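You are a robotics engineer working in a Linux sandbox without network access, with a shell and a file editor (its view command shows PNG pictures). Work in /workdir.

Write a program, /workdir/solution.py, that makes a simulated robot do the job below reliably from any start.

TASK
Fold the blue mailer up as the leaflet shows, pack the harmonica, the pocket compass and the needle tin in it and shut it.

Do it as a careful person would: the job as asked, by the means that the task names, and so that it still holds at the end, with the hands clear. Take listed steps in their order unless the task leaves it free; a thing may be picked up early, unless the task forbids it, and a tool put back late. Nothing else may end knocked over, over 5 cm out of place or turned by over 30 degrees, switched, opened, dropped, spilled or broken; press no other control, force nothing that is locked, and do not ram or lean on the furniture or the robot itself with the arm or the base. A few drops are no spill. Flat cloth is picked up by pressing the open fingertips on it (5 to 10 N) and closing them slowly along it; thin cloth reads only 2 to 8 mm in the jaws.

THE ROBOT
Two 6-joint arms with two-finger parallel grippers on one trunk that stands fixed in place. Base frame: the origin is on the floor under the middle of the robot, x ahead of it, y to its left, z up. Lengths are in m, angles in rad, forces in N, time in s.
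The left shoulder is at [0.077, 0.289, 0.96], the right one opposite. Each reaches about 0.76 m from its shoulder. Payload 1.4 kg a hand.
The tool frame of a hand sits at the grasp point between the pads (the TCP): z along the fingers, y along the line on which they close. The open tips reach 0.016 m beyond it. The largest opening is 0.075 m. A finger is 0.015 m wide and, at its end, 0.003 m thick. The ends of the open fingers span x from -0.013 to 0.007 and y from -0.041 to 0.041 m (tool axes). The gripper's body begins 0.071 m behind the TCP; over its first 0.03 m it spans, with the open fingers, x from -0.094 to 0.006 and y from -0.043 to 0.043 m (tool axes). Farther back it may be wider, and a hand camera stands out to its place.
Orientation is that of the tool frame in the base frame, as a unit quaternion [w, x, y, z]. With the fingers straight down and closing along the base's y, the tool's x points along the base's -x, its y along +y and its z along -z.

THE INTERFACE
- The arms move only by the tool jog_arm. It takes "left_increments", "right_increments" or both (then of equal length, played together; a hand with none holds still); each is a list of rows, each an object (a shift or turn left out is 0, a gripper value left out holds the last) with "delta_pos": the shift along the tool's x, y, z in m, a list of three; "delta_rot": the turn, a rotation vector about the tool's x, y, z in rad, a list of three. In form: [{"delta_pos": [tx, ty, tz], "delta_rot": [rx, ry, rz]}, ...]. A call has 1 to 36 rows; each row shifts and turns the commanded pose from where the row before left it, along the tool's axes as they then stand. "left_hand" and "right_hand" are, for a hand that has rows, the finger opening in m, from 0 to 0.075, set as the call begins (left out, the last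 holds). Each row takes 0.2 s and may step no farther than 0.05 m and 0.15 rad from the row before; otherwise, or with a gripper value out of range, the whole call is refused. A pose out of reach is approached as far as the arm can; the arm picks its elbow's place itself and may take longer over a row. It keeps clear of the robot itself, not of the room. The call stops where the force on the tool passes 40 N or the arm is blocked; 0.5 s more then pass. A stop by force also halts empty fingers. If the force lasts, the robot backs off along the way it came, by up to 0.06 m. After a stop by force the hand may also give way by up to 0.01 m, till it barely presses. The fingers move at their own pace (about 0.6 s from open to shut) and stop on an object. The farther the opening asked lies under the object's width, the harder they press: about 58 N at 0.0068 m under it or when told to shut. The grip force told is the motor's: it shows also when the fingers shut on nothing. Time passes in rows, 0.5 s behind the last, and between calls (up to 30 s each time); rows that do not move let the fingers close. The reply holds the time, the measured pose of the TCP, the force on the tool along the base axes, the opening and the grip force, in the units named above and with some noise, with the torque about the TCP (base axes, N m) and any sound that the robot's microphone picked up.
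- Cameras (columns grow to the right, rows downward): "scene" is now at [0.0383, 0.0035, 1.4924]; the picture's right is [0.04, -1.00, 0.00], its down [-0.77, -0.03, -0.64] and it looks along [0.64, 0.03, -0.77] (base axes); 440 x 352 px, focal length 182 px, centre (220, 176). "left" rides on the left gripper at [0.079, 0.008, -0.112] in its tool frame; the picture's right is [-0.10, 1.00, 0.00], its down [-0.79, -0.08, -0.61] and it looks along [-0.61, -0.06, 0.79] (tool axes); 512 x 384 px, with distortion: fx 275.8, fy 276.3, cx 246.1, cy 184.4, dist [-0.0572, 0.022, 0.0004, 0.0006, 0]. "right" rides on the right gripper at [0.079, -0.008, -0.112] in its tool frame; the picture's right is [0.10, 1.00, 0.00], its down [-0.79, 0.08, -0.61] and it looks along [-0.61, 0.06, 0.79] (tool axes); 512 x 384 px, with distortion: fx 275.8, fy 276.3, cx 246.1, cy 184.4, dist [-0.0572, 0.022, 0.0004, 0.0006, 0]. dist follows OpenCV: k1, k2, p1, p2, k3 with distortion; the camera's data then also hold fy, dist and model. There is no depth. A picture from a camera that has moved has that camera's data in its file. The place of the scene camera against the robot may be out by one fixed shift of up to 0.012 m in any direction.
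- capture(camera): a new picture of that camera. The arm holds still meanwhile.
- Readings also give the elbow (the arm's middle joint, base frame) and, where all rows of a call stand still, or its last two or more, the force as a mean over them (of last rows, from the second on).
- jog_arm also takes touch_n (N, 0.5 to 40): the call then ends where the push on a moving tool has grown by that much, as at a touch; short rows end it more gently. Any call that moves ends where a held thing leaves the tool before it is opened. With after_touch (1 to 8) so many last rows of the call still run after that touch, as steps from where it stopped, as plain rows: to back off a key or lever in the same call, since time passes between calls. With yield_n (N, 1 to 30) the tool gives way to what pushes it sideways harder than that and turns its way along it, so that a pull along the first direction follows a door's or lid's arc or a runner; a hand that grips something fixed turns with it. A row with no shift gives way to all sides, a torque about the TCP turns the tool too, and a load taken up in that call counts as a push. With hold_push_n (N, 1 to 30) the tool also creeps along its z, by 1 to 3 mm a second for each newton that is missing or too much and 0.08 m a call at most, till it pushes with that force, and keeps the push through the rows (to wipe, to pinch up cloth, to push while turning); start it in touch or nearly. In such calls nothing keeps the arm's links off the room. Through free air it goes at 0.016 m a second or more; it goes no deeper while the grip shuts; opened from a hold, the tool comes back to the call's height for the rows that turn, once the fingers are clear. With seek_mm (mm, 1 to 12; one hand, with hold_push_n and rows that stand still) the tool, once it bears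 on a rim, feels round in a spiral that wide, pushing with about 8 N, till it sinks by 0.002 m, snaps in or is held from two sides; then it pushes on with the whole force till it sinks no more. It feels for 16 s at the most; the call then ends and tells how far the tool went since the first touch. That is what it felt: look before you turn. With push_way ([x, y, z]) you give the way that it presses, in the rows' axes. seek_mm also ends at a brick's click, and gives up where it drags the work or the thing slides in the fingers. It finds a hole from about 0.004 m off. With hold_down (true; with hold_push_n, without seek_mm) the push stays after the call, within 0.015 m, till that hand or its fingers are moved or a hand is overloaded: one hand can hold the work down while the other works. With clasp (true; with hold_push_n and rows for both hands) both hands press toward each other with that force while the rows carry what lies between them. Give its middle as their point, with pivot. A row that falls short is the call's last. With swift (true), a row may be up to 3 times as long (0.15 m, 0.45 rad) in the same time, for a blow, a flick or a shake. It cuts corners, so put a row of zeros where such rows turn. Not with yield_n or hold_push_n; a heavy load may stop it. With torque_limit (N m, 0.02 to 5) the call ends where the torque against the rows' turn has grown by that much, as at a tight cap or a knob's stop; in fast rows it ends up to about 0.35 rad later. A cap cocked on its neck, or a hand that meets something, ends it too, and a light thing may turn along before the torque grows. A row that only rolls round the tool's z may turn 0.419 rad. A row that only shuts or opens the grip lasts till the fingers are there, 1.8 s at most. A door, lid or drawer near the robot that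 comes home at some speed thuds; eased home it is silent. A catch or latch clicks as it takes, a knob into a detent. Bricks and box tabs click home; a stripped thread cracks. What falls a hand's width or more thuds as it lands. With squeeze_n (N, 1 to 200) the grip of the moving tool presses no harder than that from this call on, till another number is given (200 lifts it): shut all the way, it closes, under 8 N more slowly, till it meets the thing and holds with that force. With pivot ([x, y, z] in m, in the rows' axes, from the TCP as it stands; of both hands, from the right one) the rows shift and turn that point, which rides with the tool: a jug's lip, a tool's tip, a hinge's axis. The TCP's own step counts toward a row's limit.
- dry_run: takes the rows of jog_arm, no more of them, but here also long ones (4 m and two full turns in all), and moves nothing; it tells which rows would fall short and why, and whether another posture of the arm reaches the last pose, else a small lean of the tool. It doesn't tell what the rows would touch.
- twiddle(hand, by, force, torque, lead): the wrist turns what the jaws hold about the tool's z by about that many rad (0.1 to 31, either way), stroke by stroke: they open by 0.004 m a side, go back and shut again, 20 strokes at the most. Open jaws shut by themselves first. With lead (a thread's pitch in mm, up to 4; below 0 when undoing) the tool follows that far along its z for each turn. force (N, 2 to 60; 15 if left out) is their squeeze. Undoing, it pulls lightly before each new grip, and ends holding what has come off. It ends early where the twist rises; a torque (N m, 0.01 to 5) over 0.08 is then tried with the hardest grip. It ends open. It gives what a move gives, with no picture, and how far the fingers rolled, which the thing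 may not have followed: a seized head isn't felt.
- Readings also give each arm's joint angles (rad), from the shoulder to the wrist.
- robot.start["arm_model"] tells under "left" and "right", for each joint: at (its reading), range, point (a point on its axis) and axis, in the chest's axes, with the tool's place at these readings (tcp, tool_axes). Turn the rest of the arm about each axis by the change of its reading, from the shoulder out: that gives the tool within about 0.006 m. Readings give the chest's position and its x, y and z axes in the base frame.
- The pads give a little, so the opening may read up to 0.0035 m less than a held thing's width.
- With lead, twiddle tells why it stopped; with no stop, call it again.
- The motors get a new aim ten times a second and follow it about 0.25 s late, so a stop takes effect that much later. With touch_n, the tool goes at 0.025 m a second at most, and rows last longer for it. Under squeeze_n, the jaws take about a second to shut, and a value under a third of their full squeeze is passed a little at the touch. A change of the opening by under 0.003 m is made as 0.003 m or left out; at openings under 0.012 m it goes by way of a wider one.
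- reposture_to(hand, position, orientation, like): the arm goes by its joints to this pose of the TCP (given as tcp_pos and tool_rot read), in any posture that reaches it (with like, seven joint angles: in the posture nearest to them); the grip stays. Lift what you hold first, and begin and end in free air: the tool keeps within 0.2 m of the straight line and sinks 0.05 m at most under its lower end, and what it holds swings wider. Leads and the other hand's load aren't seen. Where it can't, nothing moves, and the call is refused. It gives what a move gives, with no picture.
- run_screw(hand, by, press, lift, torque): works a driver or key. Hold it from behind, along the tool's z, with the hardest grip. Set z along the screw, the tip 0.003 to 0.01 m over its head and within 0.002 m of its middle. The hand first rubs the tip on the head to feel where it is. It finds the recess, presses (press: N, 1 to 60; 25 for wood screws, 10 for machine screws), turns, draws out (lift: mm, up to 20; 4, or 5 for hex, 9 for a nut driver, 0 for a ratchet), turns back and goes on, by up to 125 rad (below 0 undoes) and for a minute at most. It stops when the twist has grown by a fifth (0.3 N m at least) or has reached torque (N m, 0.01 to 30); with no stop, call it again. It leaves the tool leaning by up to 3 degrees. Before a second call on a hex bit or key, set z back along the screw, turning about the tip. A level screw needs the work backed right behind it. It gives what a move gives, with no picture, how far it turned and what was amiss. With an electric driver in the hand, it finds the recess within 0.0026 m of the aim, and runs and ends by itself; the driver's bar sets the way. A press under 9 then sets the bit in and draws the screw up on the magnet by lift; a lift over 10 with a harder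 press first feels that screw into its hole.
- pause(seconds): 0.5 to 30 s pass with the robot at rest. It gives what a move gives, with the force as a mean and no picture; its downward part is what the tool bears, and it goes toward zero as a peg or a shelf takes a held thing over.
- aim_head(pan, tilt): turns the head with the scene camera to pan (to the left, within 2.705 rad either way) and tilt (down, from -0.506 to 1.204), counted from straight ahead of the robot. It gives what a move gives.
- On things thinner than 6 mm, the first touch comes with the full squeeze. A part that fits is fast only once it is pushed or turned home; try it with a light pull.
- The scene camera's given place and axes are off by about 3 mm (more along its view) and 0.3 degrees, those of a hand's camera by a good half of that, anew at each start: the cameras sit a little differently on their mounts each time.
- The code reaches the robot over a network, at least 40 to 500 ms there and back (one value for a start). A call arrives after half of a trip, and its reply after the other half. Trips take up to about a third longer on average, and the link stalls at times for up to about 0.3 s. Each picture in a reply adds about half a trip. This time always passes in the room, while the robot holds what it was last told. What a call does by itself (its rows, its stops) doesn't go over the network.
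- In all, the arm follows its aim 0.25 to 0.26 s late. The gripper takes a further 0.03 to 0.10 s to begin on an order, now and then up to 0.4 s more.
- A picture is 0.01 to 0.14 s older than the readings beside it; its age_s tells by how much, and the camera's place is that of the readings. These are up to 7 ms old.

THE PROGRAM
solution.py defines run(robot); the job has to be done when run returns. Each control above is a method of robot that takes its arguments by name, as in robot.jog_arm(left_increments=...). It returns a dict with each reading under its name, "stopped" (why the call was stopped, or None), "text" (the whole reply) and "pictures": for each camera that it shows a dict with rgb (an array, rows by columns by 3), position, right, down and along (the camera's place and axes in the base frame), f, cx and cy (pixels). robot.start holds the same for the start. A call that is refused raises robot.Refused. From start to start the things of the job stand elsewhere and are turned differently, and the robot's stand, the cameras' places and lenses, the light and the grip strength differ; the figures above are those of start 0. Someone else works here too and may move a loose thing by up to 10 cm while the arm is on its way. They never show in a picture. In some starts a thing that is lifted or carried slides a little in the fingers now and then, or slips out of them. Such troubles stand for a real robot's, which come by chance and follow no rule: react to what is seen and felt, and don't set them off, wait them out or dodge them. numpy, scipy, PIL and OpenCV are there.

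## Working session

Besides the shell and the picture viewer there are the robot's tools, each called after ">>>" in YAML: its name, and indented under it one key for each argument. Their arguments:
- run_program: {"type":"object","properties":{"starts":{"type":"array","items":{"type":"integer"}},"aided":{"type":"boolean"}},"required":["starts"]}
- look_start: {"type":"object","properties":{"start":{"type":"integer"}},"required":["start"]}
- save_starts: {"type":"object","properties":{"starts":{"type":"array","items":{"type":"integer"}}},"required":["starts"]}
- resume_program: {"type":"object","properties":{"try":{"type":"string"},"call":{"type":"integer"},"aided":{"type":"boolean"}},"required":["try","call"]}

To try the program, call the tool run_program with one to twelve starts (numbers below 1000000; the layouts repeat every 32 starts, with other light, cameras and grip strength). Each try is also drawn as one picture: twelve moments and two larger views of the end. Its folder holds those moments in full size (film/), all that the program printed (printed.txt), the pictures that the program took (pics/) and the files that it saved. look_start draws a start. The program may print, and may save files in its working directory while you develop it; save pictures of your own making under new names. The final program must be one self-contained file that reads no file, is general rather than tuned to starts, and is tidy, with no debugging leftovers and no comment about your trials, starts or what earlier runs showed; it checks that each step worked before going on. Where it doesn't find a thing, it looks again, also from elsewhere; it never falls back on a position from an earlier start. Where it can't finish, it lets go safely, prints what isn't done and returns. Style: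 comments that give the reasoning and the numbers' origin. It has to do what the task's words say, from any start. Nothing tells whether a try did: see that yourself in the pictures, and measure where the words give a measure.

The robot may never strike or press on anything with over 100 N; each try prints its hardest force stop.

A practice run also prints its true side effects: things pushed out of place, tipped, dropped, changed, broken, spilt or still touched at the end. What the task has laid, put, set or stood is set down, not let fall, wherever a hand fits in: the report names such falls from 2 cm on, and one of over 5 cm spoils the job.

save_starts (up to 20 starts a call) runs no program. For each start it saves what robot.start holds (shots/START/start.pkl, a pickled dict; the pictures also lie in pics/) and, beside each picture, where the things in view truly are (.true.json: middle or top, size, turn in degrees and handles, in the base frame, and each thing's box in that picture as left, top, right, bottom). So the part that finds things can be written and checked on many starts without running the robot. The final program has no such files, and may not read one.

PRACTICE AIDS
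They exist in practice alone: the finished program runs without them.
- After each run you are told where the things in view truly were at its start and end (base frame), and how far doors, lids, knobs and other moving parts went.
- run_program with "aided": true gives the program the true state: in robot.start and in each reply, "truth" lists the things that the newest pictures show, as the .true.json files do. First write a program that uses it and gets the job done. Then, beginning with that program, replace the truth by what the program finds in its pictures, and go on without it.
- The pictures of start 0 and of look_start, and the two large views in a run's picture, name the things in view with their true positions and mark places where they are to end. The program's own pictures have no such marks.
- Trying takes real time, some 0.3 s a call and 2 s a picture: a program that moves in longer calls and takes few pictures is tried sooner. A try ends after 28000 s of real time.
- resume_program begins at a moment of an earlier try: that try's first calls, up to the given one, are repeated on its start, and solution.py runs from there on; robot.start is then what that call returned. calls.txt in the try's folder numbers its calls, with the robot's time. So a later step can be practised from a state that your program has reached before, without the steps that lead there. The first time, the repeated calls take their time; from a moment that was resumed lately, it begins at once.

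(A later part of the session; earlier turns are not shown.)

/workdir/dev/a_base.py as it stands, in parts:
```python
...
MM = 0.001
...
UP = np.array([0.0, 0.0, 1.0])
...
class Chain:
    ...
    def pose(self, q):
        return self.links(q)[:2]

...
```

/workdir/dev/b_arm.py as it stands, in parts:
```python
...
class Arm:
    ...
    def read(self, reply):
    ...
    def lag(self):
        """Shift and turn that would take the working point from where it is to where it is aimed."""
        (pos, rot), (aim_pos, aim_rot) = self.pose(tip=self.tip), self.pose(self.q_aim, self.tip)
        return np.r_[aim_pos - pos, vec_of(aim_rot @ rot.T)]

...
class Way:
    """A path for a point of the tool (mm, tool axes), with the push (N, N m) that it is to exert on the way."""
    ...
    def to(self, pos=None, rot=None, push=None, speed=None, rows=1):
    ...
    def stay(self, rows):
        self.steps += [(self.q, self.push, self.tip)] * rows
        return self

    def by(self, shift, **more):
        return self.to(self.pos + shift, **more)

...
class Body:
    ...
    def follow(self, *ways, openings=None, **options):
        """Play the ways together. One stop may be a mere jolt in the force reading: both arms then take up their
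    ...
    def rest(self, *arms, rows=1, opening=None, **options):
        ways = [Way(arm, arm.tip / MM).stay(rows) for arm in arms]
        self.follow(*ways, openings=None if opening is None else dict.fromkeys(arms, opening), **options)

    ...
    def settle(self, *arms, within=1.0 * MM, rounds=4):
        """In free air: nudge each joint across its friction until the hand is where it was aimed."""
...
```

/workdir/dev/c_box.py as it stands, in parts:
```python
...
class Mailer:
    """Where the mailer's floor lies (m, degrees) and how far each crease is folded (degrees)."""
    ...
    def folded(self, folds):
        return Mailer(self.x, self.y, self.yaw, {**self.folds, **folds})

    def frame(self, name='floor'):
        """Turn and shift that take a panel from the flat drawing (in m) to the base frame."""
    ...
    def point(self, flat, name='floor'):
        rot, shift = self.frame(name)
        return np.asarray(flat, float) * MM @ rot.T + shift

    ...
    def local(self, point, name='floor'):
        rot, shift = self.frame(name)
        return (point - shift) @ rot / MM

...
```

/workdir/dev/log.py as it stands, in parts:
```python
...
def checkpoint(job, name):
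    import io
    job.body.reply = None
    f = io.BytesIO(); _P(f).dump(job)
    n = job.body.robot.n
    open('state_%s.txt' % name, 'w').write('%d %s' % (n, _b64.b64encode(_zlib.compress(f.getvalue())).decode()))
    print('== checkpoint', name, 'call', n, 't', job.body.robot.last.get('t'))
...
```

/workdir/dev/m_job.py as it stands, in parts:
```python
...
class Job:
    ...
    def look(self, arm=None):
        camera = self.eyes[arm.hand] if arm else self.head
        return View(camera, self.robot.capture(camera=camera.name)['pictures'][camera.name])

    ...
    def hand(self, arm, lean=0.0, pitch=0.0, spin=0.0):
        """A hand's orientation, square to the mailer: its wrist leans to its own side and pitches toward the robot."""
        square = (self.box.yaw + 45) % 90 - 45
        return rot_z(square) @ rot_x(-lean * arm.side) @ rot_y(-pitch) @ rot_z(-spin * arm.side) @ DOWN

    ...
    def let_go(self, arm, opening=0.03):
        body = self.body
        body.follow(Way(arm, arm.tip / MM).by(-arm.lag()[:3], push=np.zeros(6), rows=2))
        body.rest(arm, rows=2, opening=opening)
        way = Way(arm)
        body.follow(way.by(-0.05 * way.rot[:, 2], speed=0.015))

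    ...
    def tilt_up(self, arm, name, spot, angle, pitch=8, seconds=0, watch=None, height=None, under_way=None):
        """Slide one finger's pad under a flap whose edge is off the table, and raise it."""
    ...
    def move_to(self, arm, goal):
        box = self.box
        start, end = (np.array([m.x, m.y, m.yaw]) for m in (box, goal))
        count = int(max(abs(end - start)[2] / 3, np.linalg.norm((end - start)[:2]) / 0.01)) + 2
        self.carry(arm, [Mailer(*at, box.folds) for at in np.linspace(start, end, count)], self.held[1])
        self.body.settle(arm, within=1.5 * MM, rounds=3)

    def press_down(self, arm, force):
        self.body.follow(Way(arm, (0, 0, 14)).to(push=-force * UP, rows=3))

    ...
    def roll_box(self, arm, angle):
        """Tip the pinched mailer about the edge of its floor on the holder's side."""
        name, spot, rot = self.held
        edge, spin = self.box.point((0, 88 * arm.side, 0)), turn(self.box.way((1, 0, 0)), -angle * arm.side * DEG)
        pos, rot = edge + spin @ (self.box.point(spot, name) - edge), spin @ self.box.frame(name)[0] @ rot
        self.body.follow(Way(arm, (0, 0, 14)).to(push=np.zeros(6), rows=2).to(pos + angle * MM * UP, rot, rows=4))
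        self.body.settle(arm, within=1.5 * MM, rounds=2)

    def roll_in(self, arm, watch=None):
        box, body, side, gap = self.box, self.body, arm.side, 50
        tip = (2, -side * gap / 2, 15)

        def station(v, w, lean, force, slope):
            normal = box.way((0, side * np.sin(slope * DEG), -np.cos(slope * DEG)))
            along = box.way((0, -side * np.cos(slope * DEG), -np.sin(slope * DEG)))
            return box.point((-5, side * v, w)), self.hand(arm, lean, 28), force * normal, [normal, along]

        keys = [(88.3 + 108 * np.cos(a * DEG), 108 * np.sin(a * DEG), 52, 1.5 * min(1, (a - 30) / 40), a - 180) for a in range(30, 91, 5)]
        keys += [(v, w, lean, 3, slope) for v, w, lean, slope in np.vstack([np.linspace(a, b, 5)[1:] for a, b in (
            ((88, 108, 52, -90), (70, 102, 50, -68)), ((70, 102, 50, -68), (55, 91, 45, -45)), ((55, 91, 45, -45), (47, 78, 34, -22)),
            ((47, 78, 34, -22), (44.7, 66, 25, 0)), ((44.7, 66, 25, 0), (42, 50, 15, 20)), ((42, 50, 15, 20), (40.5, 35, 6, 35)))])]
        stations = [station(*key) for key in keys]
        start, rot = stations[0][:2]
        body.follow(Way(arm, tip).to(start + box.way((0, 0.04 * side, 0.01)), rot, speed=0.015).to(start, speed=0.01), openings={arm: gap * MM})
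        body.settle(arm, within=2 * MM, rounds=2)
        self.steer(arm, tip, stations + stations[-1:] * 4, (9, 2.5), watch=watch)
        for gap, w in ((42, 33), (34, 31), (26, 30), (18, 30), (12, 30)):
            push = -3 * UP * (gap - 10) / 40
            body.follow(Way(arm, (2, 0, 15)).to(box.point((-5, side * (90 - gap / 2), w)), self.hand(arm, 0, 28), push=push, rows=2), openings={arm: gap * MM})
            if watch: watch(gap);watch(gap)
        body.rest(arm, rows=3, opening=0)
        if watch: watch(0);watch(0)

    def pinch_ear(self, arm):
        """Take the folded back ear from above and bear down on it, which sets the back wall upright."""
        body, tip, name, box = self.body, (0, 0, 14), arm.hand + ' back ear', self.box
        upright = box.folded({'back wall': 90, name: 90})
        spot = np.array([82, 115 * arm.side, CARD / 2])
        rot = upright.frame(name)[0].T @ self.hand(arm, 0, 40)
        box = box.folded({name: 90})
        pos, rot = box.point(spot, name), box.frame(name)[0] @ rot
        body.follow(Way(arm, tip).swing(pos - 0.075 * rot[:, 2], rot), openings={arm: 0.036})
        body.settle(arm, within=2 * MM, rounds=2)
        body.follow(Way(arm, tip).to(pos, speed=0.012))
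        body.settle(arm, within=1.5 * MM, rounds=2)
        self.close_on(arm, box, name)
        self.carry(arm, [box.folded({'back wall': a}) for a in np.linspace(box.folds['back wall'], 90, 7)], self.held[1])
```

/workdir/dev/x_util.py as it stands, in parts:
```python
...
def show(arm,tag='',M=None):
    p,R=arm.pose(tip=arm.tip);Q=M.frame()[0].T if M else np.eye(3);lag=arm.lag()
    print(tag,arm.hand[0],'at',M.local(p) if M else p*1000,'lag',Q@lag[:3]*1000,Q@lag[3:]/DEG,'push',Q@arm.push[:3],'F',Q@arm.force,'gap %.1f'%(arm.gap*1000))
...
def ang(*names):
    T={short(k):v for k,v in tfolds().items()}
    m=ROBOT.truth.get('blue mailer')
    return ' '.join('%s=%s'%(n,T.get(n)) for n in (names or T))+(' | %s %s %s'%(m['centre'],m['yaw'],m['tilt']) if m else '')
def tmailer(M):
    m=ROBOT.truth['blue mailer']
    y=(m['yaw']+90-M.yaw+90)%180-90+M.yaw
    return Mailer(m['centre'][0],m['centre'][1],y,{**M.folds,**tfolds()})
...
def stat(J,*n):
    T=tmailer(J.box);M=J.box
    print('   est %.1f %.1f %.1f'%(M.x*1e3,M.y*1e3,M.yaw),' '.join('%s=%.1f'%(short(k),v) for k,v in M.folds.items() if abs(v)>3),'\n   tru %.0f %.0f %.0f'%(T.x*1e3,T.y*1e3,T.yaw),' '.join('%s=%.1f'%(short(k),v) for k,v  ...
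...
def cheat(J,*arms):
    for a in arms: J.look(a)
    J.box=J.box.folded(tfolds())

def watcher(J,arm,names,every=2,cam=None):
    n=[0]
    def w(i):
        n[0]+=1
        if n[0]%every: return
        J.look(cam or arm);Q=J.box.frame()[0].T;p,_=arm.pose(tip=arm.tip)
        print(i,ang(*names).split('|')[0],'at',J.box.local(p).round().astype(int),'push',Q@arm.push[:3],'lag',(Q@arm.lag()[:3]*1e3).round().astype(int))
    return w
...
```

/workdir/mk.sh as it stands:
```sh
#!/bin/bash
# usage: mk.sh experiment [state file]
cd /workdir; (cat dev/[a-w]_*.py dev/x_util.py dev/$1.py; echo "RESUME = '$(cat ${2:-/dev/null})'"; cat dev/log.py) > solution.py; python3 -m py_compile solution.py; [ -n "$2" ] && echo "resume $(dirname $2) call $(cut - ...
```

>>> resume_program:
  try: "runs/041_start24"
  call: 285
  aided: true

```text
start 24: the program ran to its end; ended at 666 s after 160 calls; force stops 0; side effects: order box left front ear is still touched; order box left back ear is still touched; picture: runs/044_start24/film.png
truly, at the start (base frame, m): blue mailer middle [0.516, 0.025, 0.741], turned 5.0 degrees; harmonica middle [0.409, -0.269, 0.748], turned -166.0 degrees; blue mailer inside top [0.515, 0.029, 0.743], turned 5.0 degrees; pocket compass middle [0.431, -0.373, 0.748], turned -74.0 degrees; needle tin middle [0.592, 0.411, 0.748], turned -175.0 degrees; blue mailer left front ear middle [0.416, -0.067, 0.741], turned to -0.0 degrees (shut 90.0, open 0.0); blue mailer left inner wall middle [0.328, 0.007, 0.741], turned to -0.0 degrees (shut 90.0, open 0.0); blue mailer left wall top middle [0.362, 0.01, 0.741], turned to -0.0 degrees (shut 90.0, open 0.0); blue mailer left outer wall middle [0.396, 0.013, 0.741], turned to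 -0.0 degrees (shut 90.0, open 0.0); blue mailer front wall middle [0.524, -0.058, 0.741], turned to 0.0 degrees (shut 90.0, open 0.0); blue mailer left back ear middle [0.401, 0.096, 0.741], turned to 0.0 degrees (shut 90.0, open 0.0); blue mailer left lid wing middle [0.401, 0.179, 0.741], turned to 0.0 degrees (shut 90.0, open 0.0); blue mailer back wall middle [0.508, 0.107, 0.741], turned to -0.0 degrees (shut 90.0, open 0.0); blue mailer lid middle [0.5, 0.188, 0.741], turned to -0.0 degrees (shut 90.0, open 0.0); blue mailer right front ear middle [0.63, -0.047, 0.741], turned to -0.0 degrees (shut 90.0, open 0.0); blue mailer tuck flap middle [0.493, 0.266, 0.741], turned to -0.0 degrees (shut 90.0, open 0.0)
truly, at the end (base frame, m): blue mailer middle [0.429, 0.049, 0.742], turned -87.0 degrees; harmonica middle [0.409, -0.269, 0.748], turned -166.0 degrees; blue mailer inside top [0.433, 0.049, 0.743], turned -87.0 degrees; pocket compass middle [0.431, -0.373, 0.748], turned -74.0 degrees; needle tin middle [0.592, 0.411, 0.748], turned -175.0 degrees; blue mailer left back ear middle [0.454, 0.136, 0.772], turned to 87.1 degrees (shut 90.0, open 0.0); blue mailer left front ear middle [0.393, 0.133, 0.773], turned to 88.8 degrees (shut 90.0, open 0.0); blue mailer left outer wall middle [0.423, 0.169, 0.742], turned to 0.2 degrees (shut 90.0, open 0.0); blue mailer left wall top middle [0.421, 0.204, 0.742], turned to -0.0 degrees (shut 90.0, open 0.0); blue mailer left lid wing middle [0.477, 0.151, 0.854], turned to 0.0 degrees (shut 90.0, open 0.0); blue mailer back wall middle [0.48, 0.051, 0.773], turned to 89.5 degrees (shut 90.0, open 0.0); blue mailer front wall middle [0.375, 0.046, 0.773], turned to 85.2 degrees (shut 90.0, open 0.0); blue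 mailer left inner wall middle [0.42, 0.238, 0.742], turned to -0.0 degrees (shut 90.0, open 0.0); blue mailer lid middle [0.482, 0.051, 0.854], turned to -0.6 degrees (shut 90.0, open 0.0); blue mailer right back ear middle [0.462, -0.036, 0.772], turned to 86.4 degrees (shut 90.0, open 0.0); blue mailer tuck flap middle [0.475, 0.051, 0.931], turned to 16.8 degrees (shut 90.0, open 0.0)
truly, parts that move: blue mailer left front ear turns from 90 (shut) to 0 (open) degrees: -0 at the start, -5.7 to 151.1 on the way, 88.8 at the end; blue mailer left inner wall turns from 90 (shut) to 0 (open) degrees: -0 at the start, -0 to -0 on the way, -0 at the end; blue mailer left wall top turns from 90 (shut) to 0 (open) degrees: -0 at the start, -0 to -0 on the way, -0 at the end; blue mailer left outer wall turns from 90 (shut) to 0 (open) degrees: -0 at the start, -0 to 1.1 on the way, 0.2 at the end; blue mailer front wall turns from 90 (shut) to 0 (open) degrees: 0 at the start, 0 to 92.7 on the way, 85.2 at the end; blue mailer left back ear turns from 90 (shut) to 0 (open) degrees: 0 at the start, -2.1 to 136.2 on the way, 87.1 at the end; blue mailer left lid wing turns from 90 (shut) to 0 (open) degrees: 0 at the start, 0 to 0.1 on the way, 0 at the end; blue mailer back wall turns from 90 (shut) to 0 (open) degrees: -0 at the start, -0 to 89.5 on the way, 89.5 at the end
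   est 424.0 52.0 0.0 fw=89.2 bw=75.7 tf=16.8 lfe=-5.6 rfe=86.9 
   tru 424 52 0 fw=89.2 bw=75.7 tf=16.8 lfe=-5.6 lbe=-1.2 rfe=86.9 rbe=-1.3
5 fw=89.3 bw=86.0 rfe=86.9 rbe=25.1  at [  46 -121   18] push [-2.3 -0.1  0.6] lag [ 5 -2  5]
11 fw=92.7 bw=86.1 rfe=86.9 rbe=47.2  at [  31 -113   25] push [-1.6 -0.1  0.4] lag [0 1 3]
17 fw=89.3 bw=82.9 rfe=86.9 rbe=93.3  at [ 14 -92  25] push [-0.6  0.3  0.1] lag [6 0 5]
23 fw=89.3 bw=69.7 rfe=86.9 rbe=131.4  at [ 24 -68  31] push [ 0.9  0.4 -0.2] lag [-1 -1 -2]
29 fw=89.3 bw=67.3 rfe=86.9 rbe=144.4  at [ 27 -59  28] push [ 0.9 -0.2 -0.2] lag [ 2 -1  1]
   est 424.0 52.0 0.0 fw=89.3 bw=67.1 tf=16.8 lfe=-5.6 rfe=86.9 rbe=86.7 
   tru 424 52 0 fw=89.3 bw=67.1 tf=16.8 lfe=-5.6 lbe=-1.2 rfe=86.9 rbe=86.7
   est 424.0 52.0 0.0 fw=85.2 bw=67.1 tf=16.8 lfe=-5.6 rfe=86.9 rbe=86.7 
   tru 424 52 0 fw=85.2 bw=67.1 tf=16.8 lfe=-5.6 lbe=-1.2 rfe=86.9 rbe=86.7
   est 424.0 52.0 0.0 fw=89.8 bw=67.7 tf=16.8 lfe=-5.6 rfe=86.8 rbe=86.6 
   tru 428 50 0 fw=89.8 bw=67.7 tf=16.8 lfe=-5.6 lbe=-1.2 rfe=86.8 rbe=86.6
   est 424.0 52.0 0.0 fw=89.9 bw=67.7 tf=16.8 lfe=89.1 rfe=86.8 rbe=86.6 
   tru 429 49 -1 fw=89.9 bw=67.7 tf=16.8 lfe=89.1 lbe=-1.1 rfe=86.8 rbe=86.6
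5 fw=90.9 bw=80.4 lfe=89.0 lbe=26.4  at [ 48 122  16] push [-0.5 -0.6  0.2] lag [6 1 7]
11 fw=92.2 bw=79.7 lfe=89.0 lbe=49.0  at [ 32 114  23] push [ 0.2  1.3 -0.1] lag [ 3 -1  8]
17 fw=90.3 bw=79.1 lfe=89.0 lbe=88.2  at [17 91 26] push [ 0.8  0.8 -0.3] lag [7 1 9]
23 fw=90.3 bw=75.5 lfe=89.0 lbe=117.7  at [21 69 26] push [ 0.4  1.5 -0.2] lag [6 0 7]
29 fw=90.3 bw=70.7 lfe=89.0 lbe=134.6  at [27 60 24] push [ 1.2  0.9 -0.5] lag [5 0 8]
   est 424.0 52.0 0.0 fw=90.2 bw=70.3 tf=16.8 lfe=89.0 lbe=81.1 rfe=86.8 rbe=86.5 
   tru 429 47 -1 fw=90.2 bw=70.3 tf=16.8 lfe=89.0 lbe=81.1 rfe=86.8 rbe=86.5
   est 424.0 52.0 0.0 fw=85.4 bw=70.3 tf=16.8 lfe=89.0 lbe=81.1 rfe=86.8 rbe=86.5 
   tru 428 48 -1 fw=85.4 bw=70.3 tf=16.8 lfe=89.0 lbe=81.1 rfe=86.8 rbe=86.5
== checkpoint ears call 431 t None
   est 424.0 52.0 0.0 fw=85.2 bw=89.5 tf=16.8 lfe=88.8 lbe=87.1 rfe=86.8 rbe=86.4 
   tru 429 49 3 fw=85.2 bw=89.5 tf=16.8 lfe=88.8 lbe=87.1 rfe=86.8 rbe=86.4
== checkpoint held call 445 t None
```

```bash
cd /workdir; cat > dev/e12.py <<'EOF'
def main(J):
    L,R=J.arms;B=J.body;N=('fw','bw','rfe','rbe','row','rwt','riw')
    J.roll_box(L,5);J.look(None);print(ang(*N));show(L,'rolled',J.box)
    def down():
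        J.look(R);print('under',ang(*N))
        J.roll_box(L,0);J.press_down(L,12);J.look(R);print('down',ang(*N))
    J.tilt_up(R,'right outer wall',(0,-203),88,pitch=15,seconds=5,height=0.006,under_way=down)
    cheat(J,R);stat(J);J.box=tmailer(J.box)
    checkpoint(J,'outer')
    J.roll_in(R,watch=watcher(J,R,N,2))
    checkpoint(J,'squeezed')
    B.rest(R,rows=3,opening=0.03);B.follow(Way(R).by(np.array([-0.04,0,0.08]),speed=0.012))
    cheat(J,R,None);stat(J)
    checkpoint(J,'side')
EOF
./mk.sh e12 runs/044_start24/state_held.txt
```

```text
resume runs/044_start24 call 445
```

>>> resume_program:
  try: "runs/044_start24"
  call: 445
  aided: true

```text
start 24: the program ran to its end; ended at 771 s after 91 calls; force stops 0; side effects: order box left back ear is still touched; picture: runs/045_start24/film.png
truly, at the start (base frame, m): blue mailer middle [0.516, 0.025, 0.741], turned 5.0 degrees; harmonica middle [0.409, -0.269, 0.748], turned -166.0 degrees; blue mailer inside top [0.515, 0.029, 0.743], turned 5.0 degrees; pocket compass middle [0.431, -0.373, 0.748], turned -74.0 degrees; needle tin middle [0.592, 0.411, 0.748], turned -175.0 degrees; blue mailer left front ear middle [0.416, -0.067, 0.741], turned to -0.0 degrees (shut 90.0, open 0.0); blue mailer left inner wall middle [0.328, 0.007, 0.741], turned to -0.0 degrees (shut 90.0, open 0.0); blue mailer left wall top middle [0.362, 0.01, 0.741], turned to -0.0 degrees (shut 90.0, open 0.0); blue mailer left outer wall middle [0.396, 0.013, 0.741], turned to -0.0 degrees (shut 90.0, open 0.0); blue mailer front wall middle [0.524, -0.058, 0.741], turned to 0.0 degrees (shut 90.0, open 0.0); blue mailer left back ear middle [0.401, 0.096, 0.741], turned to 0.0 degrees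 (shut 90.0, open 0.0); blue mailer left lid wing middle [0.401, 0.179, 0.741], turned to 0.0 degrees (shut 90.0, open 0.0); blue mailer back wall middle [0.508, 0.107, 0.741], turned to -0.0 degrees (shut 90.0, open 0.0); blue mailer lid middle [0.5, 0.188, 0.741], turned to -0.0 degrees (shut 90.0, open 0.0); blue mailer right front ear middle [0.63, -0.047, 0.741], turned to -0.0 degrees (shut 90.0, open 0.0); blue mailer tuck flap middle [0.493, 0.266, 0.741], turned to -0.0 degrees (shut 90.0, open 0.0)
truly, at the end (base frame, m): blue mailer middle [0.438, 0.052, 0.742], turned -83.0 degrees; harmonica middle [0.409, -0.269, 0.748], turned -166.0 degrees; blue mailer inside top [0.442, 0.053, 0.743], turned -83.0 degrees; pocket compass middle [0.431, -0.373, 0.748], turned -74.0 degrees; blue mailer left back ear middle [0.457, 0.144, 0.772], turned to 80.3 degrees (shut 90.0, open 0.0); blue mailer left front ear middle [0.396, 0.134, 0.773], turned to 84.7 degrees (shut 90.0, open 0.0); blue mailer left outer wall middle [0.423, 0.171, 0.742], turned to 0.7 degrees (shut 90.0, open 0.0); blue mailer right inner wall middle [0.449, -0.043, 0.804], turned to 61.4 degrees (shut 90.0, open 0.0); blue mailer left lid wing middle [0.48, 0.158, 0.854], turned to 0.0 degrees (shut 90.0, open 0.0); blue mailer right front ear middle [0.417, -0.038, 0.773], turned to 86.0 degrees (shut 90.0, open 0.0); blue mailer right wall top middle [0.453, -0.073, 0.795], turned to 54.3 degrees (shut 90.0, open 0.0); blue mailer back wall middle [0.49, 0.058, 0.773], turned to 88.5 degrees (shut 90.0, open 0.0); blue mailer right lid wing middle [0.504, -0.041, 0.854], turned to -0.0 degrees (shut 90.0, open 0.0); blue mailer left inner wall middle [0.414, 0.239, 0.744], turned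 to 0.8 degrees (shut 90.0, open 0.0); blue mailer right outer wall middle [0.451, -0.055, 0.766], turned to 51.9 degrees (shut 90.0, open 0.0); blue mailer front wall middle [0.384, 0.045, 0.773], turned to 84.9 degrees (shut 90.0, open 0.0)
truly, parts that move: blue mailer left front ear turns from 90 (shut) to 0 (open) degrees: -0 at the start, -5.7 to 151.1 on the way, 84.7 at the end; blue mailer left inner wall turns from 90 (shut) to 0 (open) degrees: -0 at the start, -0 to 0.9 on the way, 0.8 at the end; blue mailer left wall top turns from 90 (shut) to 0 (open) degrees: -0 at the start, -0 to 1.2 on the way, 1.1 at the end; blue mailer left outer wall turns from 90 (shut) to 0 (open) degrees: -0 at the start, -0 to 3.2 on the way, 0.7 at the end; blue mailer front wall turns from 90 (shut) to 0 (open) degrees: 0 at the start, 0 to 92.7 on the way, 84.9 at the end; blue mailer left back ear turns from 90 (shut) to 0 (open) degrees: 0 at the start, -2.1 to 136.2 on the way, 80.3 at the end; blue mailer left lid wing turns from 90 (shut) to 0 (open) degrees: 0 at the start, 0 to 0.1 on the way, 0 at the end; blue mailer back wall turns from 90 (shut) to 0 (open) degrees: -0 at the start, -0 to 89.5 on the way, 88.5 at the end
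fe=85.6 lbe=78.7 lwt=1.2 rfe=86.9 rbe=86.4 row=42.4
== checkpoint outer call 482 t None
3 fw=85.0 bw=89.3 rfe=86.9 rbe=86.7 row=47.5 rwt=0.5 riw=0.6  at [  -6 -164   78] push [0.  0.2 1. ] lag [ 1  0 -1]
7 fw=85.0 bw=89.2 rfe=86.9 rbe=87.5 row=68.8 rwt=1.1 riw=0.7  at [  -6 -131  100] push [-0.   0.6  1. ] lag [ 1 -3 -1]
11 fw=85.0 bw=89.2 rfe=88.9 rbe=89.1 row=86.4 rwt=2.7 riw=2.0  at [ -5 -97 108] push [-0.   0.2  0.8] lag [ 0 -1  0]
15 fw=85.0 bw=89.2 rfe=90.1 rbe=90.0 row=90.4 rwt=13.7 riw=11.3  at [ -3 -75 106] push [-0.   1.   0.1] lag [-2  0 -3]
19 fw=85.0 bw=89.2 rfe=90.1 rbe=90.0 row=90.4 rwt=37.0 riw=13.1  at [ -4 -59  95] push [-0.   1.2 -1.1] lag [-1  1 -2]
23 fw=85.0 bw=89.2 rfe=90.1 rbe=90.0 row=90.4 rwt=57.8 riw=13.1  at [ -3 -51  82] push [ 0.   1.1 -2.2] lag [-2  2 -2]
27 fw=85.0 bw=89.2 rfe=89.7 rbe=89.7 row=90.2 rwt=88.0 riw=10.8  at [ -6 -46  63] push [ 0.   1.1 -3.6] lag [1 1 5]
31 fw=85.0 bw=89.2 rfe=89.9 rbe=89.9 row=90.3 rwt=96.5 riw=14.3  at [ -9 -44  52] push [-0.  -0.5 -1.7] lag [4 1 2]
35 fw=85.0 bw=89.3 rfe=89.8 rbe=89.8 row=90.3 rwt=96.8 riw=29.1  at [ -6 -41  40] push [-0.  -0.8 -1.3] lag [ 1  0 -1]
39 fw=85.0 bw=89.3 rfe=89.8 rbe=89.8 row=90.3 rwt=96.7 riw=33.1  at [ -6 -42  34] push [-0.  -0.6 -1.5] lag [1 1 1]
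42 fw=85.0 bw=89.3 rfe=89.8 rbe=89.8 row=90.3 rwt=96.7 riw=41.5  at [ -7 -68  30] push [ 0.   0.  -2.4] lag [ 2 -1  3]
34 fw=85.0 bw=89.3 rfe=89.8 rbe=89.8 row=90.3 rwt=96.5 riw=51.7  at [ -7 -73  27] push [ 0.   0.  -1.8] lag [2 0 4]
26 fw=85.1 bw=89.3 rfe=89.7 rbe=89.7 row=90.2 rwt=96.2 riw=63.0  at [ -7 -76  26] push [ 0.   0.  -1.2] lag [ 2 -1  4]
   >> 756.0 stopped in row 2 (right hand): the held thing left the tool; the commanded pose is now the measured one
18 fw=85.0 bw=89.3 rfe=89.3 rbe=89.4 row=89.1 rwt=81.0 riw=87.0  at [ -6 -81  27] push [ 0.   0.  -0.6] lag [1 0 3]
   >> 760.7 stopped in row 2 (right hand): the held thing left the tool; the commanded pose is now the measured one
12 fw=85.0 bw=89.3 rfe=89.5 rbe=89.5 row=89.8 rwt=69.6 riw=108.9  at [ -5 -83  27] push [ 0.   0.  -0.2] lag [ 0 -1  3]
0 fw=85.0 bw=89.3 rfe=89.5 rbe=89.5 row=90.0 rwt=68.0 riw=112.0  at [ -6 -83  27] push [ 0.   0.  -0.2] lag [ 1 -1  3]
== checkpoint squeezed call 532 t None
   est 441.0 48.0 8.0 fw=84.9 bw=88.5 tf=16.8 lfe=84.7 lbe=80.3 rfe=86.0 rbe=89.3 row=51.9 rwt=54.3 riw=61.4 
   tru 438 52 7 fw=84.9 bw=88.5 tf=16.8 lfe=84.7 lbe=80.3 lwt=1.1 rfe=86.0 rbe=89.3 row=51.9 rwt=54.3 riw=61.4
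== checkpoint side call 536 t None
```

```bash
cd /workdir; cat > dev/e13.py <<'EOF'
def main(J):
    L,R=J.arms;B=J.body;N=('fw','bw','rfe','rbe','row','rwt','riw');box=J.box
    def w(t): J.look(R);print(t,ang(*N));show(R,'   ',box)
    w('start')
    B.follow(Way(R,(2,0,15)).to(push=-15*UP,rows=3));w('down 15')
    B.rest(R,rows=3,opening=0,squeeze_n=15);w('sq 15')
    B.rest(R,rows=3,opening=0,squeeze_n=7);w('sq 7')
    B.follow(Way(R,(2,0,15)).to(push=np.zeros(3),rows=3));w('0')
    B.rest(R,rows=3,opening=0.03,squeeze_n=200);w('open')
    checkpoint(J,'side')
EOF
./mk.sh e13 runs/045_start24/state_squeezed.txt
```

```text
resume runs/045_start24 call 532
```

>>> resume_program:
  try: "runs/045_start24"
  call: 532
  aided: true

```text
start 24: the program ran to its end; ended at 775 s after 11 calls; force stops 0; side effects: order box left back ear is still touched; picture: runs/046_start24/film.png
truly, at the start (base frame, m): blue mailer middle [0.516, 0.025, 0.741], turned 5.0 degrees; harmonica middle [0.409, -0.269, 0.748], turned -166.0 degrees; blue mailer inside top [0.515, 0.029, 0.743], turned 5.0 degrees; pocket compass middle [0.431, -0.373, 0.748], turned -74.0 degrees; needle tin middle [0.592, 0.411, 0.748], turned -175.0 degrees; blue mailer left front ear middle [0.416, -0.067, 0.741], turned to -0.0 degrees (shut 90.0, open 0.0); blue mailer left inner wall middle [0.328, 0.007, 0.741], turned to -0.0 degrees (shut 90.0, open 0.0); blue mailer left wall top middle [0.362, 0.01, 0.741], turned to -0.0 degrees (shut 90.0, open 0.0); blue mailer left outer wall middle [0.396, 0.013, 0.741], turned to -0.0 degrees (shut 90.0, open 0.0); blue mailer front wall middle [0.524, -0.058, 0.741], turned to 0.0 degrees (shut 90.0, open 0.0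); blue mailer left back ear middle [0.401, 0.096, 0.741], turned to 0.0 degrees (shut 90.0, open 0.0); blue mailer left lid wing middle [0.401, 0.179, 0.741], turned to 0.0 degrees (shut 90.0, open 0.0); blue mailer back wall middle [0.508, 0.107, 0.741], turned to -0.0 degrees (shut 90.0, open 0.0); blue mailer lid middle [0.5, 0.188, 0.741], turned to -0.0 degrees (shut 90.0, open 0.0); blue mailer right front ear middle [0.63, -0.047, 0.741], turned to -0.0 degrees (shut 90.0, open 0.0); blue mailer tuck flap middle [0.493, 0.266, 0.741], turned to -0.0 degrees (shut 90.0, open 0.0)
truly, at the end (base frame, m): blue mailer middle [0.441, 0.051, 0.742], turned -81.0 degrees; harmonica middle [0.409, -0.269, 0.748], turned -166.0 degrees; blue mailer inside top [0.445, 0.051, 0.743], turned -81.0 degrees; needle tin middle [0.592, 0.411, 0.748], turned -175.0 degrees; blue mailer right inner wall middle [0.454, -0.03, 0.775], turned to 99.2 degrees (shut 90.0, open 0.0); blue mailer right outer wall middle [0.455, -0.037, 0.773], turned to 89.6 degrees (shut 90.0, open 0.0); blue mailer right front ear middle [0.425, -0.038, 0.772], turned to 89.4 degrees (shut 90.0, open 0.0); blue mailer left back ear middle [0.456, 0.144, 0.772], turned to 78.3 degrees (shut 90.0, open 0.0); blue mailer right wall top middle [0.455, -0.033, 0.805], turned to 80.0 degrees (shut 90.0, open 0.0); blue mailer left front ear middle [0.398, 0.132, 0.772], turned to 84.7 degrees (shut 90.0, open 0.0); blue mailer right back ear middle [0.484, -0.029, 0.772], turned to 89.4 degrees (shut 90.0, open 0.0); blue mailer left outer wall middle [0.422, 0.169, 0.742], turned to 0.8 degrees (shut 90.0, open 0.0); blue mailer left wall top middle [0.416, 0.204, 0.743], turned to 1.0 degrees (shut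 90.0, open 0.0); blue mailer left lid wing middle [0.479, 0.158, 0.854], turned to 0.0 degrees (shut 90.0, open 0.0); blue mailer front wall middle [0.389, 0.042, 0.773], turned to 88.1 degrees (shut 90.0, open 0.0); blue mailer right lid wing middle [0.511, -0.039, 0.854], turned to -0.0 degrees (shut 90.0, open 0.0)
truly, parts that move: blue mailer left front ear turns from 90 (shut) to 0 (open) degrees: -0 at the start, -0 to 88.8 on the way, 84.7 at the end; blue mailer left inner wall turns from 90 (shut) to 0 (open) degrees: -0 at the start, -0 to 0.9 on the way, 0.9 at the end; blue mailer left wall top turns from 90 (shut) to 0 (open) degrees: -0 at the start, -0 to 1.2 on the way, 1 at the end; blue mailer left outer wall turns from 90 (shut) to 0 (open) degrees: -0 at the start, -0 to 3.2 on the way, 0.8 at the end; blue mailer front wall turns from 90 (shut) to 0 (open) degrees: 0 at the start, 0 to 88.1 on the way, 88.1 at the end; blue mailer left back ear turns from 90 (shut) to 0 (open) degrees: 0 at the start, 0 to 87.1 on the way, 78.3 at the end; blue mailer left lid wing turns from 90 (shut) to 0 (open) degrees: 0 at the start, 0 to 0 on the way, 0 at the end; blue mailer back wall turns from 90 (shut) to 0 (open) degrees: -0 at the start, -0 to 89.5 on the way, 89.3 at the end
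start fw=85.0 bw=None rfe=89.5 rbe=89.5 row=90.0 rwt=68.0 riw=112.0 | [0.441, 0.051, 0.741] -81.0 0
    r at [ -5.8 -83.2  27.3] lag [ 0.8 -0.8  2.7] [-0.3 -0.4 -1. ] push [ 0.   0.  -0.2] F [2.8 2.1 0.6] gap 8.4
down 15 fw=85.0 bw=None rfe=89.5 rbe=89.5 row=90.0 rwt=68.0 riw=112.0 | [0.441, 0.051, 0.741] -81.0 0
    r at [ -9.  -82.1  25.4] lag [ 4.  -1.9  4.6] [-0.3 -0.9 -1.5] push [  0.   0. -15.] F [ 4.6  1.  12.2] gap 8.4
sq 15 fw=85.0 bw=None rfe=89.5 rbe=89.5 row=90.0 rwt=68.5 riw=111.5 | [0.441, 0.051, 0.741] -81.0 0
    r at [ -9.2 -81.8  25.3] lag [ 4.2 -2.2  4.7] [-0.3 -0.8 -1.5] push [  0.   0. -15.] F [ 1.5 -0.  12.6] gap 8.8
   >> 770.9 heard: click
sq 7 fw=87.6 bw=None rfe=89.5 rbe=89.5 row=89.7 rwt=80.3 riw=100.1 | [0.441, 0.051, 0.741] -81.0 0
    r at [ -9.8 -82.4  23.3] lag [ 4.8 -1.6  6.7] [-0.4 -0.5 -1.5] push [  0.   0. -15.] F [3.2 1.2 7.6] gap 9.4
0 fw=87.8 bw=None rfe=89.5 rbe=89.5 row=89.7 rwt=80.3 riw=100.1 | [0.441, 0.051, 0.742] -81.0 0
    r at [ -5.8 -83.8  24.9] lag [ 0.8 -0.2  5.1] [-0.5  0.1 -1.2] push [0. 0. 0.] F [1.  0.5 0.7] gap 9.4
open fw=88.1 bw=None rfe=89.4 rbe=89.4 row=89.6 rwt=80.0 riw=99.2 | [0.441, 0.051, 0.742] -81.0 0
    r at [ -5.9 -83.3  25.2] lag [ 0.9 -0.7  4.8] [-0.5  0.1 -1.2] push [0. 0. 0.] F [-0.8  0.5 -1.5] gap 30.4
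== checkpoint side call 543 t None
```

```bash
cd /workdir; python3 - <<'EOF'
s=open('dev/m_job.py').read()
a=s.index("        for gap, w in ((42, 33)")
b=s.index("    def pinch_ear")
s=s[:a]+'''        tip, rot = (2, 0, 15), self.hand(arm, 0, 28)
        body.follow(Way(arm, tip).to(box.point((-5, side * 72, 33)), rot, push=-2 * UP, rows=3), openings={arm: 0.036})
        body.follow(Way(arm, tip).to(box.point((-5, side * 82, 32)), rot, push=-1 * UP, rows=3), openings={arm: 0.022})
        body.rest(arm, rows=6, opening=0, squeeze_n=7)
        if watch: watch(0);watch(0)
        for force in (8, 16, 22):
            body.follow(Way(arm, tip).to(push=-force * UP, rows=3).stay(2))
            if watch: watch(force);watch(force)
        body.follow(Way(arm, tip).by(-arm.lag()[:3], push=np.zeros(3), rows=3))
        body.rest(arm, rows=3, opening=0, squeeze_n=200)
        self.box = box.folded({arm.hand + name: 90 for name in (' outer wall', ' wall top', ' inner wall')})
        pos, rot = arm.pose(arm.q_aim, np.array([0, 0, 14]) * MM)
        self.held = 'floor', box.local(pos), box.frame()[0].T @ rot

'''+s[b:]
open('dev/m_job.py','w').write(s)
EOF
cat > dev/e14.py <<'EOF'
def main(J):
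    L,R=J.arms;B=J.body;N=('fw','bw','row','rwt','riw')
    J.roll_in(R,watch=watcher(J,R,N,2))
    J.let_go(L);B.follow(Way(L).by(np.array([-0.03,0.08,0.06])));cheat(J,L,None);stat(J)
    J.box=tmailer(J.box)
    pos, rot = R.pose(R.q_aim, np.array([0, 0, 14]) * MM)
    J.held = 'floor', J.box.local(pos), J.box.frame()[0].T @ rot
    J.move_to(R,Mailer(0.42,0.04,0));cheat(J,None);stat(J)
    checkpoint(J,'one')
    N=('fw','bw','low','lwt','liw')
    J.roll_box(R,5);J.look(None);print(ang(*N));show(R,'rolled',J.box)
    def down():
        J.look(L);print('under',ang(*N))
        J.roll_box(R,0);J.press_down(R,12);J.look(L);print('down',ang(*N))
    J.tilt_up(L,'left outer wall',(0,203),88,pitch=15,seconds=2,height=0.006,under_way=down)
    cheat(J,L);stat(J);J.box=tmailer(J.box)
    J.roll_in(L,watch=watcher(J,L,N,2))
    J.let_go(L);cheat(J,L,None);stat(J)
    checkpoint(J,'two')
EOF
./mk.sh e14 runs/045_start24/state_outer.txt
```

```text
resume runs/045_start24 call 482
```

>>> resume_program:
  try: "runs/045_start24"
  call: 482
  aided: true

```text
start 24: the program ran to its end; ended at 878 s after 147 calls; force stops 0; side effects: order box right side is still touched; order box right inner is still touched; picture: runs/047_start24/film.png
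truly, at the start (base frame, m): blue mailer middle [0.516, 0.025, 0.741], turned 5.0 degrees; harmonica middle [0.409, -0.269, 0.748], turned -166.0 degrees; blue mailer inside top [0.515, 0.029, 0.743], turned 5.0 degrees; pocket compass middle [0.431, -0.373, 0.748], turned -74.0 degrees; needle tin middle [0.592, 0.411, 0.748], turned -175.0 degrees; blue mailer left front ear middle [0.416, -0.067, 0.741], turned to -0.0 degrees (shut 90.0, open 0.0); blue mailer left inner wall middle [0.328, 0.007, 0.741], turned to -0.0 degrees (shut 90.0, open 0.0); blue mailer left wall top middle [0.362, 0.01, 0.741], turned to -0.0 degrees (shut 90.0, open 0.0); blue mailer left outer wall middle [0.396, 0.013, 0.741], turned to -0.0 degrees (shut 90.0, open 0.0); blue mailer front wall middle [0.524, -0.058, 0.741], turned to 0.0 degrees (shut 90.0, open 0.0); blue mailer left back ear middle [0.401, 0.096, 0.741], turned to 0.0 degrees (shut 90.0, open 0.0); blue mailer left lid wing middle [0.401, 0.179, 0.741], turned to 0.0 degrees (shut 90.0, open 0.0); blue mailer back wall middle [0.508, 0.107, 0.741], turned to -0.0 degrees (shut 90.0, open 0.0); blue mailer lid middle [0.5, 0.188, 0.741], turned to -0.0 degrees (shut 90.0, open 0.0); blue mailer right front ear middle [0.63, -0.047, 0.741], turned to -0.0 degrees (shut 90.0, open 0.0); blue mailer tuck flap middle [0.493, 0.266, 0.741], turned to -0.0 degrees (shut 90.0, open 0.0)
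truly, at the end (base frame, m): blue mailer middle [0.421, 0.044, 0.742], turned -90.0 degrees; harmonica middle [0.409, -0.269, 0.748], turned -166.0 degrees; blue mailer inside top [0.425, 0.044, 0.744], turned -90.0 degrees; needle tin middle [0.592, 0.411, 0.748], turned -175.0 degrees; blue mailer right inner wall middle [0.421, -0.038, 0.776], turned to 107.5 degrees (shut 90.0, open 0.0); blue mailer right outer wall middle [0.421, -0.045, 0.773], turned to 90.0 degrees (shut 90.0, open 0.0); blue mailer right front ear middle [0.389, -0.041, 0.773], turned to 89.5 degrees (shut 90.0, open 0.0); blue mailer right wall top middle [0.421, -0.041, 0.806], turned to 72.7 degrees (shut 90.0, open 0.0); blue mailer left wall top middle [0.422, 0.129, 0.807], turned to 69.7 degrees (shut 90.0, open 0.0); blue mailer right back ear middle [0.451, -0.042, 0.773], turned to 89.5 degrees (shut 90.0, open 0.0); blue mailer left front ear middle [0.39, 0.129, 0.775], turned to 89.5 degrees (shut 90.0, open 0.0); blue mailer left inner wall middle [0.422, 0.125, 0.778], turned to 108.9 degrees (shut 90.0, open 0.0); blue mailer left outer wall middle [0.422, 0.132, 0.775], turned to 89.8 degrees (shut 90.0, open 0.0); blue mailer left back ear middle [0.452, 0.129, 0.774], turned to 89.5 degrees (shut 90.0, open 0.0); blue mailer front wall middle [0.367, 0.044, 0.773], turned to 85.6 degrees (shut 90.0, open 0.0); blue mailer left lid wing middle [0.479, 0.143, 0.856], turned to -0.1 degrees (shut 90.0, open 0.0)
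truly, parts that move: blue mailer left front ear turns from 90 (shut) to 0 (open) degrees: -0 at the start, -0 to 90.1 on the way, 89.5 at the end; blue mailer left inner wall turns from 90 (shut) to 0 (open) degrees: -0 at the start, -0 to 109.8 on the way, 108.9 at the end; blue mailer left wall top turns from 90 (shut) to 0 (open) degrees: -0 at the start, -0 to 97.8 on the way, 69.7 at the end; blue mailer left outer wall turns from 90 (shut) to 0 (open) degrees: -0 at the start, -0 to 90.4 on the way, 89.8 at the end; blue mailer front wall turns from 90 (shut) to 0 (open) degrees: 0 at the start, 0 to 85.6 on the way, 85.6 at the end; blue mailer left back ear turns from 90 (shut) to 0 (open) degrees: 0 at the start, 0 to 90 on the way, 89.5 at the end; blue mailer left lid wing turns from 90 (shut) to 0 (open) degrees: 0 at the start, -0.1 to 0 on the way, -0.1 at the end; blue mailer back wall turns from 90 (shut) to 0 (open) degrees: -0 at the start, -0 to 89.5 on the way, 87.4 at the end
9.9 rwt=71.3 riw=108.8 
   tru 424 47 0 fw=85.0 bw=89.1 tf=16.8 lfe=87.2 lbe=78.5 rfe=89.5 rbe=89.5 row=89.9 rwt=71.3 riw=108.8
== checkpoint one call 540 t None
fw=85.0 bw=89.1 low=0.7 lwt=1.0 liw=0.8 | [0.413, 0.042, 0.75] -89.0 5
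rolled r at [-12.4 -85.8  29.8] lag [ 1.4 -0.1  0.6] [ 0.4 -0.3 -0.6] push [0. 0. 0.] F [2.1 1.2 0.3] gap 8.4
under fw=85.0 bw=89.0 low=0.7 lwt=1.0 liw=0.8 | [0.413, 0.042, 0.75] -89.0 5
down fw=85.0 bw=89.0 low=4.3 lwt=2.2 liw=2.0 | [0.418, 0.044, 0.742] -90.0 0
   est 420.0 40.0 0.0 fw=84.9 bw=87.6 tf=16.7 lfe=88.6 lbe=87.1 low=41.2 rfe=89.5 rbe=89.5 row=90.0 rwt=71.4 riw=108.7 
   tru 419 44 0 fw=84.9 bw=87.6 tf=16.7 lfe=88.6 lbe=87.1 low=41.2 rfe=89.5 rbe=89.5 row=90.0 rwt=71.4 riw=108.7
3 fw=84.9 bw=87.5 low=48.2 lwt=0.6 liw=0.7  at [ -6 163  79] push [ 0.  -0.   1.2] lag [ 1  2 -3]
7 fw=84.9 bw=87.5 low=68.1 lwt=1.5 liw=1.0  at [ -6 131 100] push [0.  0.3 1.3] lag [ 1  3 -2]
11 fw=84.9 bw=87.5 low=86.3 lwt=3.1 liw=2.4  at [ -5  97 110] push [0.  0.6 1.2] lag [ 0  1 -2]
15 fw=84.9 bw=87.5 low=90.4 lwt=14.9 liw=12.5  at [ -4  73 106] push [ 0.  -0.3  0.4] lag [-1  1 -3]
19 fw=84.9 bw=87.5 low=90.4 lwt=40.2 liw=13.1  at [-4 58 94] push [ 0.   0.3 -0.1] lag [-1  1 -1]
23 fw=84.9 bw=87.5 low=90.4 lwt=60.5 liw=12.5  at [ 0 51 82] push [0.  0.4 0.1] lag [-5 -1 -1]
27 fw=84.9 bw=87.5 low=90.4 lwt=76.8 liw=11.8  at [ 1 45 71] push [ 0.  -0.4 -0.8] lag [-6  0 -2]
31 fw=84.9 bw=87.4 low=90.4 lwt=96.0 liw=13.4  at [ 1 42 53] push [ 0.  -0.1 -1.1] lag [-6  1  0]
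35 fw=85.1 bw=87.4 low=90.4 lwt=97.1 liw=26.5  at [ 2 39 39] push [ 0.   0.7 -0.2] lag [-7  2  0]
39 fw=85.4 bw=87.4 low=90.3 lwt=97.7 liw=29.5  at [ 3 39 35] push [0.  1.3 0.2] lag [-8  2  0]
   >> 858.2 stopped in row 3 (left hand): the held thing left the tool; the commanded pose is now the measured one
0 fw=85.6 bw=87.4 low=89.0 lwt=91.4 liw=72.0  at [ 0 80 30] push [ 0.  0. -1.] lag [-5  2  2]
8 fw=85.6 bw=87.4 low=89.0 lwt=91.4 liw=72.1  at [-2 79 29] push [ 0.  0. -8.] lag [-3  3  3]
16 fw=85.6 bw=87.4 low=89.0 lwt=91.4 liw=72.2  at [-5 80 26] push [  0.   0. -16.] lag [0 2 6]
22 fw=85.6 bw=87.4 low=89.0 lwt=91.2 liw=72.4  at [-7 81 23] push [  0.   0. -22.] lag [2 1 9]
   est 419.0 44.0 0.0 fw=85.6 bw=87.4 tf=16.7 lfe=89.5 lbe=89.5 low=89.8 lwt=69.7 liw=108.9 rfe=89.5 rbe=89.5 row=90.0 rwt=72.7 riw=107.5 
   tru 421 44 0 fw=85.6 bw=87.4 tf=16.7 lfe=89.5 lbe=89.5 low=89.8 lwt=69.7 liw=108.9 rfe=89.5 rbe=89.5 row=90.0 rwt=72.7 riw=107.5
== checkpoint two call 629 t None
```

```bash
cd /workdir; cat $(ls -d runs/* | sort -V | tail -1)/printed.txt | cut -c1-150 | head -42 | tail -33
```

```text
39 fw=85.0 bw=89.3 row=90.3 rwt=96.6 riw=33.3  at [ -7 -41  33] push [ 0.  -0.6 -1.5] lag [2 1 2]
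0 fw=85.0 bw=89.3 row=89.1 rwt=93.3 riw=69.4  at [ -7 -79  29] push [ 0.  0. -1.] lag [ 2 -3  3]
8 fw=85.0 bw=89.3 row=89.1 rwt=93.1 riw=69.7  at [ -8 -79  29] push [ 0.  0. -8.] lag [ 3 -3  3]
16 fw=85.0 bw=89.3 row=89.1 rwt=92.9 riw=70.0  at [-10 -80  26] push [  0.   0. -16.] lag [ 5 -2  6]
22 fw=85.0 bw=89.3 row=89.1 rwt=92.6 riw=70.4  at [-12 -81  23] push [  0.   0. -22.] lag [ 7 -1  9]
   est 441.0 48.0 8.0 fw=85.0 bw=89.1 tf=16.8 lfe=87.2 lbe=78.5 rfe=89.5 rbe=89.5 row=90.0 rwt=71.5 riw=108.6 
   tru 441 51 8 fw=85.0 bw=89.1 tf=16.8 lfe=87.2 lbe=78.5 rfe=89.5 rbe=89.5 row=90.0 rwt=71.5 riw=108.6
   est 420.0 40.0 0.0 fw=85.0 bw=89.1 tf=16.8 lfe=87.2 lbe=78.5 rfe=89.5 rbe=89.5 row=89.9 rwt=71.3 riw=108.8 
   tru 424 47 0 fw=85.0 bw=89.1 tf=16.8 lfe=87.2 lbe=78.5 rfe=89.5 rbe=89.5 row=89.9 rwt=71.3 riw=108.8
== checkpoint one call 540 t None
fw=85.0 bw=89.1 low=0.7 lwt=1.0 liw=0.8 | [0.413, 0.042, 0.75] -89.0 5
rolled r at [-12.4 -85.8  29.8] lag [ 1.4 -0.1  0.6] [ 0.4 -0.3 -0.6] push [0. 0. 0.] F [2.1 1.2 0.3] gap 8.4
under fw=85.0 bw=89.0 low=0.7 lwt=1.0 liw=0.8 | [0.413, 0.042, 0.75] -89.0 5
down fw=85.0 bw=89.0 low=4.3 lwt=2.2 liw=2.0 | [0.418, 0.044, 0.742] -90.0 0
   est 420.0 40.0 0.0 fw=84.9 bw=87.6 tf=16.7 lfe=88.6 lbe=87.1 low=41.2 rfe=89.5 rbe=89.5 row=90.0 rwt=71.4 riw=108.7 
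   tru 419 44 0 fw=84.9 bw=87.6 tf=16.7 lfe=88.6 lbe=87.1 low=41.2 rfe=89.5 rbe=89.5 row=90.0 rwt=71.4 riw=108.7
3 fw=84.9 bw=87.5 low=48.2 lwt=0.6 liw=0.7  at [ -6 163  79] push [ 0.  -0.   1.2] lag [ 1  2 -3]
7 fw=84.9 bw=87.5 low=68.1 lwt=1.5 liw=1.0  at [ -6 131 100] push [0.  0.3 1.3] lag [ 1  3 -2]
11 fw=84.9 bw=87.5 low=86.3 lwt=3.1 liw=2.4  at [ -5  97 110] push [0.  0.6 1.2] lag [ 0  1 -2]
15 fw=84.9 bw=87.5 low=90.4 lwt=14.9 liw=12.5  at [ -4  73 106] push [ 0.  -0.3  0.4] lag [-1  1 -3]
19 fw=84.9 bw=87.5 low=90.4 lwt=40.2 liw=13.1  at [-4 58 94] push [ 0.   0.3 -0.1] lag [-1  1 -1]
23 fw=84.9 bw=87.5 low=90.4 lwt=60.5 liw=12.5  at [ 0 51 82] push [0.  0.4 0.1] lag [-5 -1 -1]
27 fw=84.9 bw=87.5 low=90.4 lwt=76.8 liw=11.8  at [ 1 45 71] push [ 0.  -0.4 -0.8] lag [-6  0 -2]
31 fw=84.9 bw=87.4 low=90.4 lwt=96.0 liw=13.4  at [ 1 42 53] push [ 0.  -0.1 -1.1] lag [-6  1  0]
35 fw=85.1 bw=87.4 low=90.4 lwt=97.1 liw=26.5  at [ 2 39 39] push [ 0.   0.7 -0.2] lag [-7  2  0]
39 fw=85.4 bw=87.4 low=90.3 lwt=97.7 liw=29.5  at [ 3 39 35] push [0.  1.3 0.2] lag [-8  2  0]
   >> 858.2 stopped in row 3 (left hand): the held thing left the tool; the commanded pose is now the measured one
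0 fw=85.6 bw=87.4 low=89.0 lwt=91.4 liw=72.0  at [ 0 80 30] push [ 0.  0. -1.] lag [-5  2  2]
8 fw=85.6 bw=87.4 low=89.0 lwt=91.4 liw=72.1  at [-2 79 29] push [ 0.  0. -8.] lag [-3  3  3]
16 fw=85.6 bw=87.4 low=89.0 lwt=91.4 liw=72.2  at [-5 80 26] push [  0.   0. -16.] lag [0 2 6]
22 fw=85.6 bw=87.4 low=89.0 lwt=91.2 liw=72.4  at [-7 81 23] push [  0.   0. -22.] lag [2 1 9]
   est 419.0 44.0 0.0 fw=85.6 bw=87.4 tf=16.7 lfe=89.5 lbe=89.5 low=89.8 lwt=69.7 liw=108.9 rfe=89.5 rbe=89.5 row=90.0 rwt=72.7 riw=107.5 
   tru 421 44 0 fw=85.6 bw=87.4 tf=16.7 lfe=89.5 lbe=89.5 low=89.8 lwt=69.7 liw=108.9 rfe=89.5 rbe=89.5 row=90.0 rwt=72.7 riw=107.5
```

```bash
cd /workdir; cat > dev/e15.py <<'EOF'
def main(J):
    L,R=J.arms;B=J.body;box=J.box
    def w(t,A=R): J.look(A);print(t,ang(*N).split('|')[0],'at',box.local(A.pose(tip=A.tip)[0]),'F',A.force,'gap %.1f'%(A.gap*1e3))
    N=('fw','bw','row','rwt','riw')
    w('start')
    B.follow(Way(R,(2,0,15)).to(push=-15*UP,rows=3));w('down 15')
    for s in (10,7,4,2):
        B.rest(R,rows=3,opening=0,squeeze_n=s);w('sq %d'%s)
    B.follow(Way(R,(2,0,15)).by(-R.lag()[:3],push=np.zeros(3),rows=3));w('0')
    B.rest(R,rows=3,opening=0,squeeze_n=200);w('full')
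    N=('fw','bw','low','lwt','liw')
    J.look(L);box=J.box=tmailer(J.box)
    tip=(2,0,15);p=box.point((0,83,67));rot=J.hand(L,0,28)
    B.follow(Way(L,tip).to(p+0.02*UP,rot),openings={L:0});B.settle(L)
    B.follow(Way(L,tip).to(p,speed=0.005));w('touch',L)
    for f in (4,8,14):
        B.follow(Way(L,tip).to(push=-f*UP,rows=3));w('press %d'%f,L)
    B.follow(Way(L,tip).to(push=np.zeros(3),rows=3).by(0.05*UP));w('off',L)
    cheat(J,L,None);stat(J)
    checkpoint(J,'two')
EOF
./mk.sh e15 runs/047_start24/state_two.txt
```

```text
resume runs/047_start24 call 629
```

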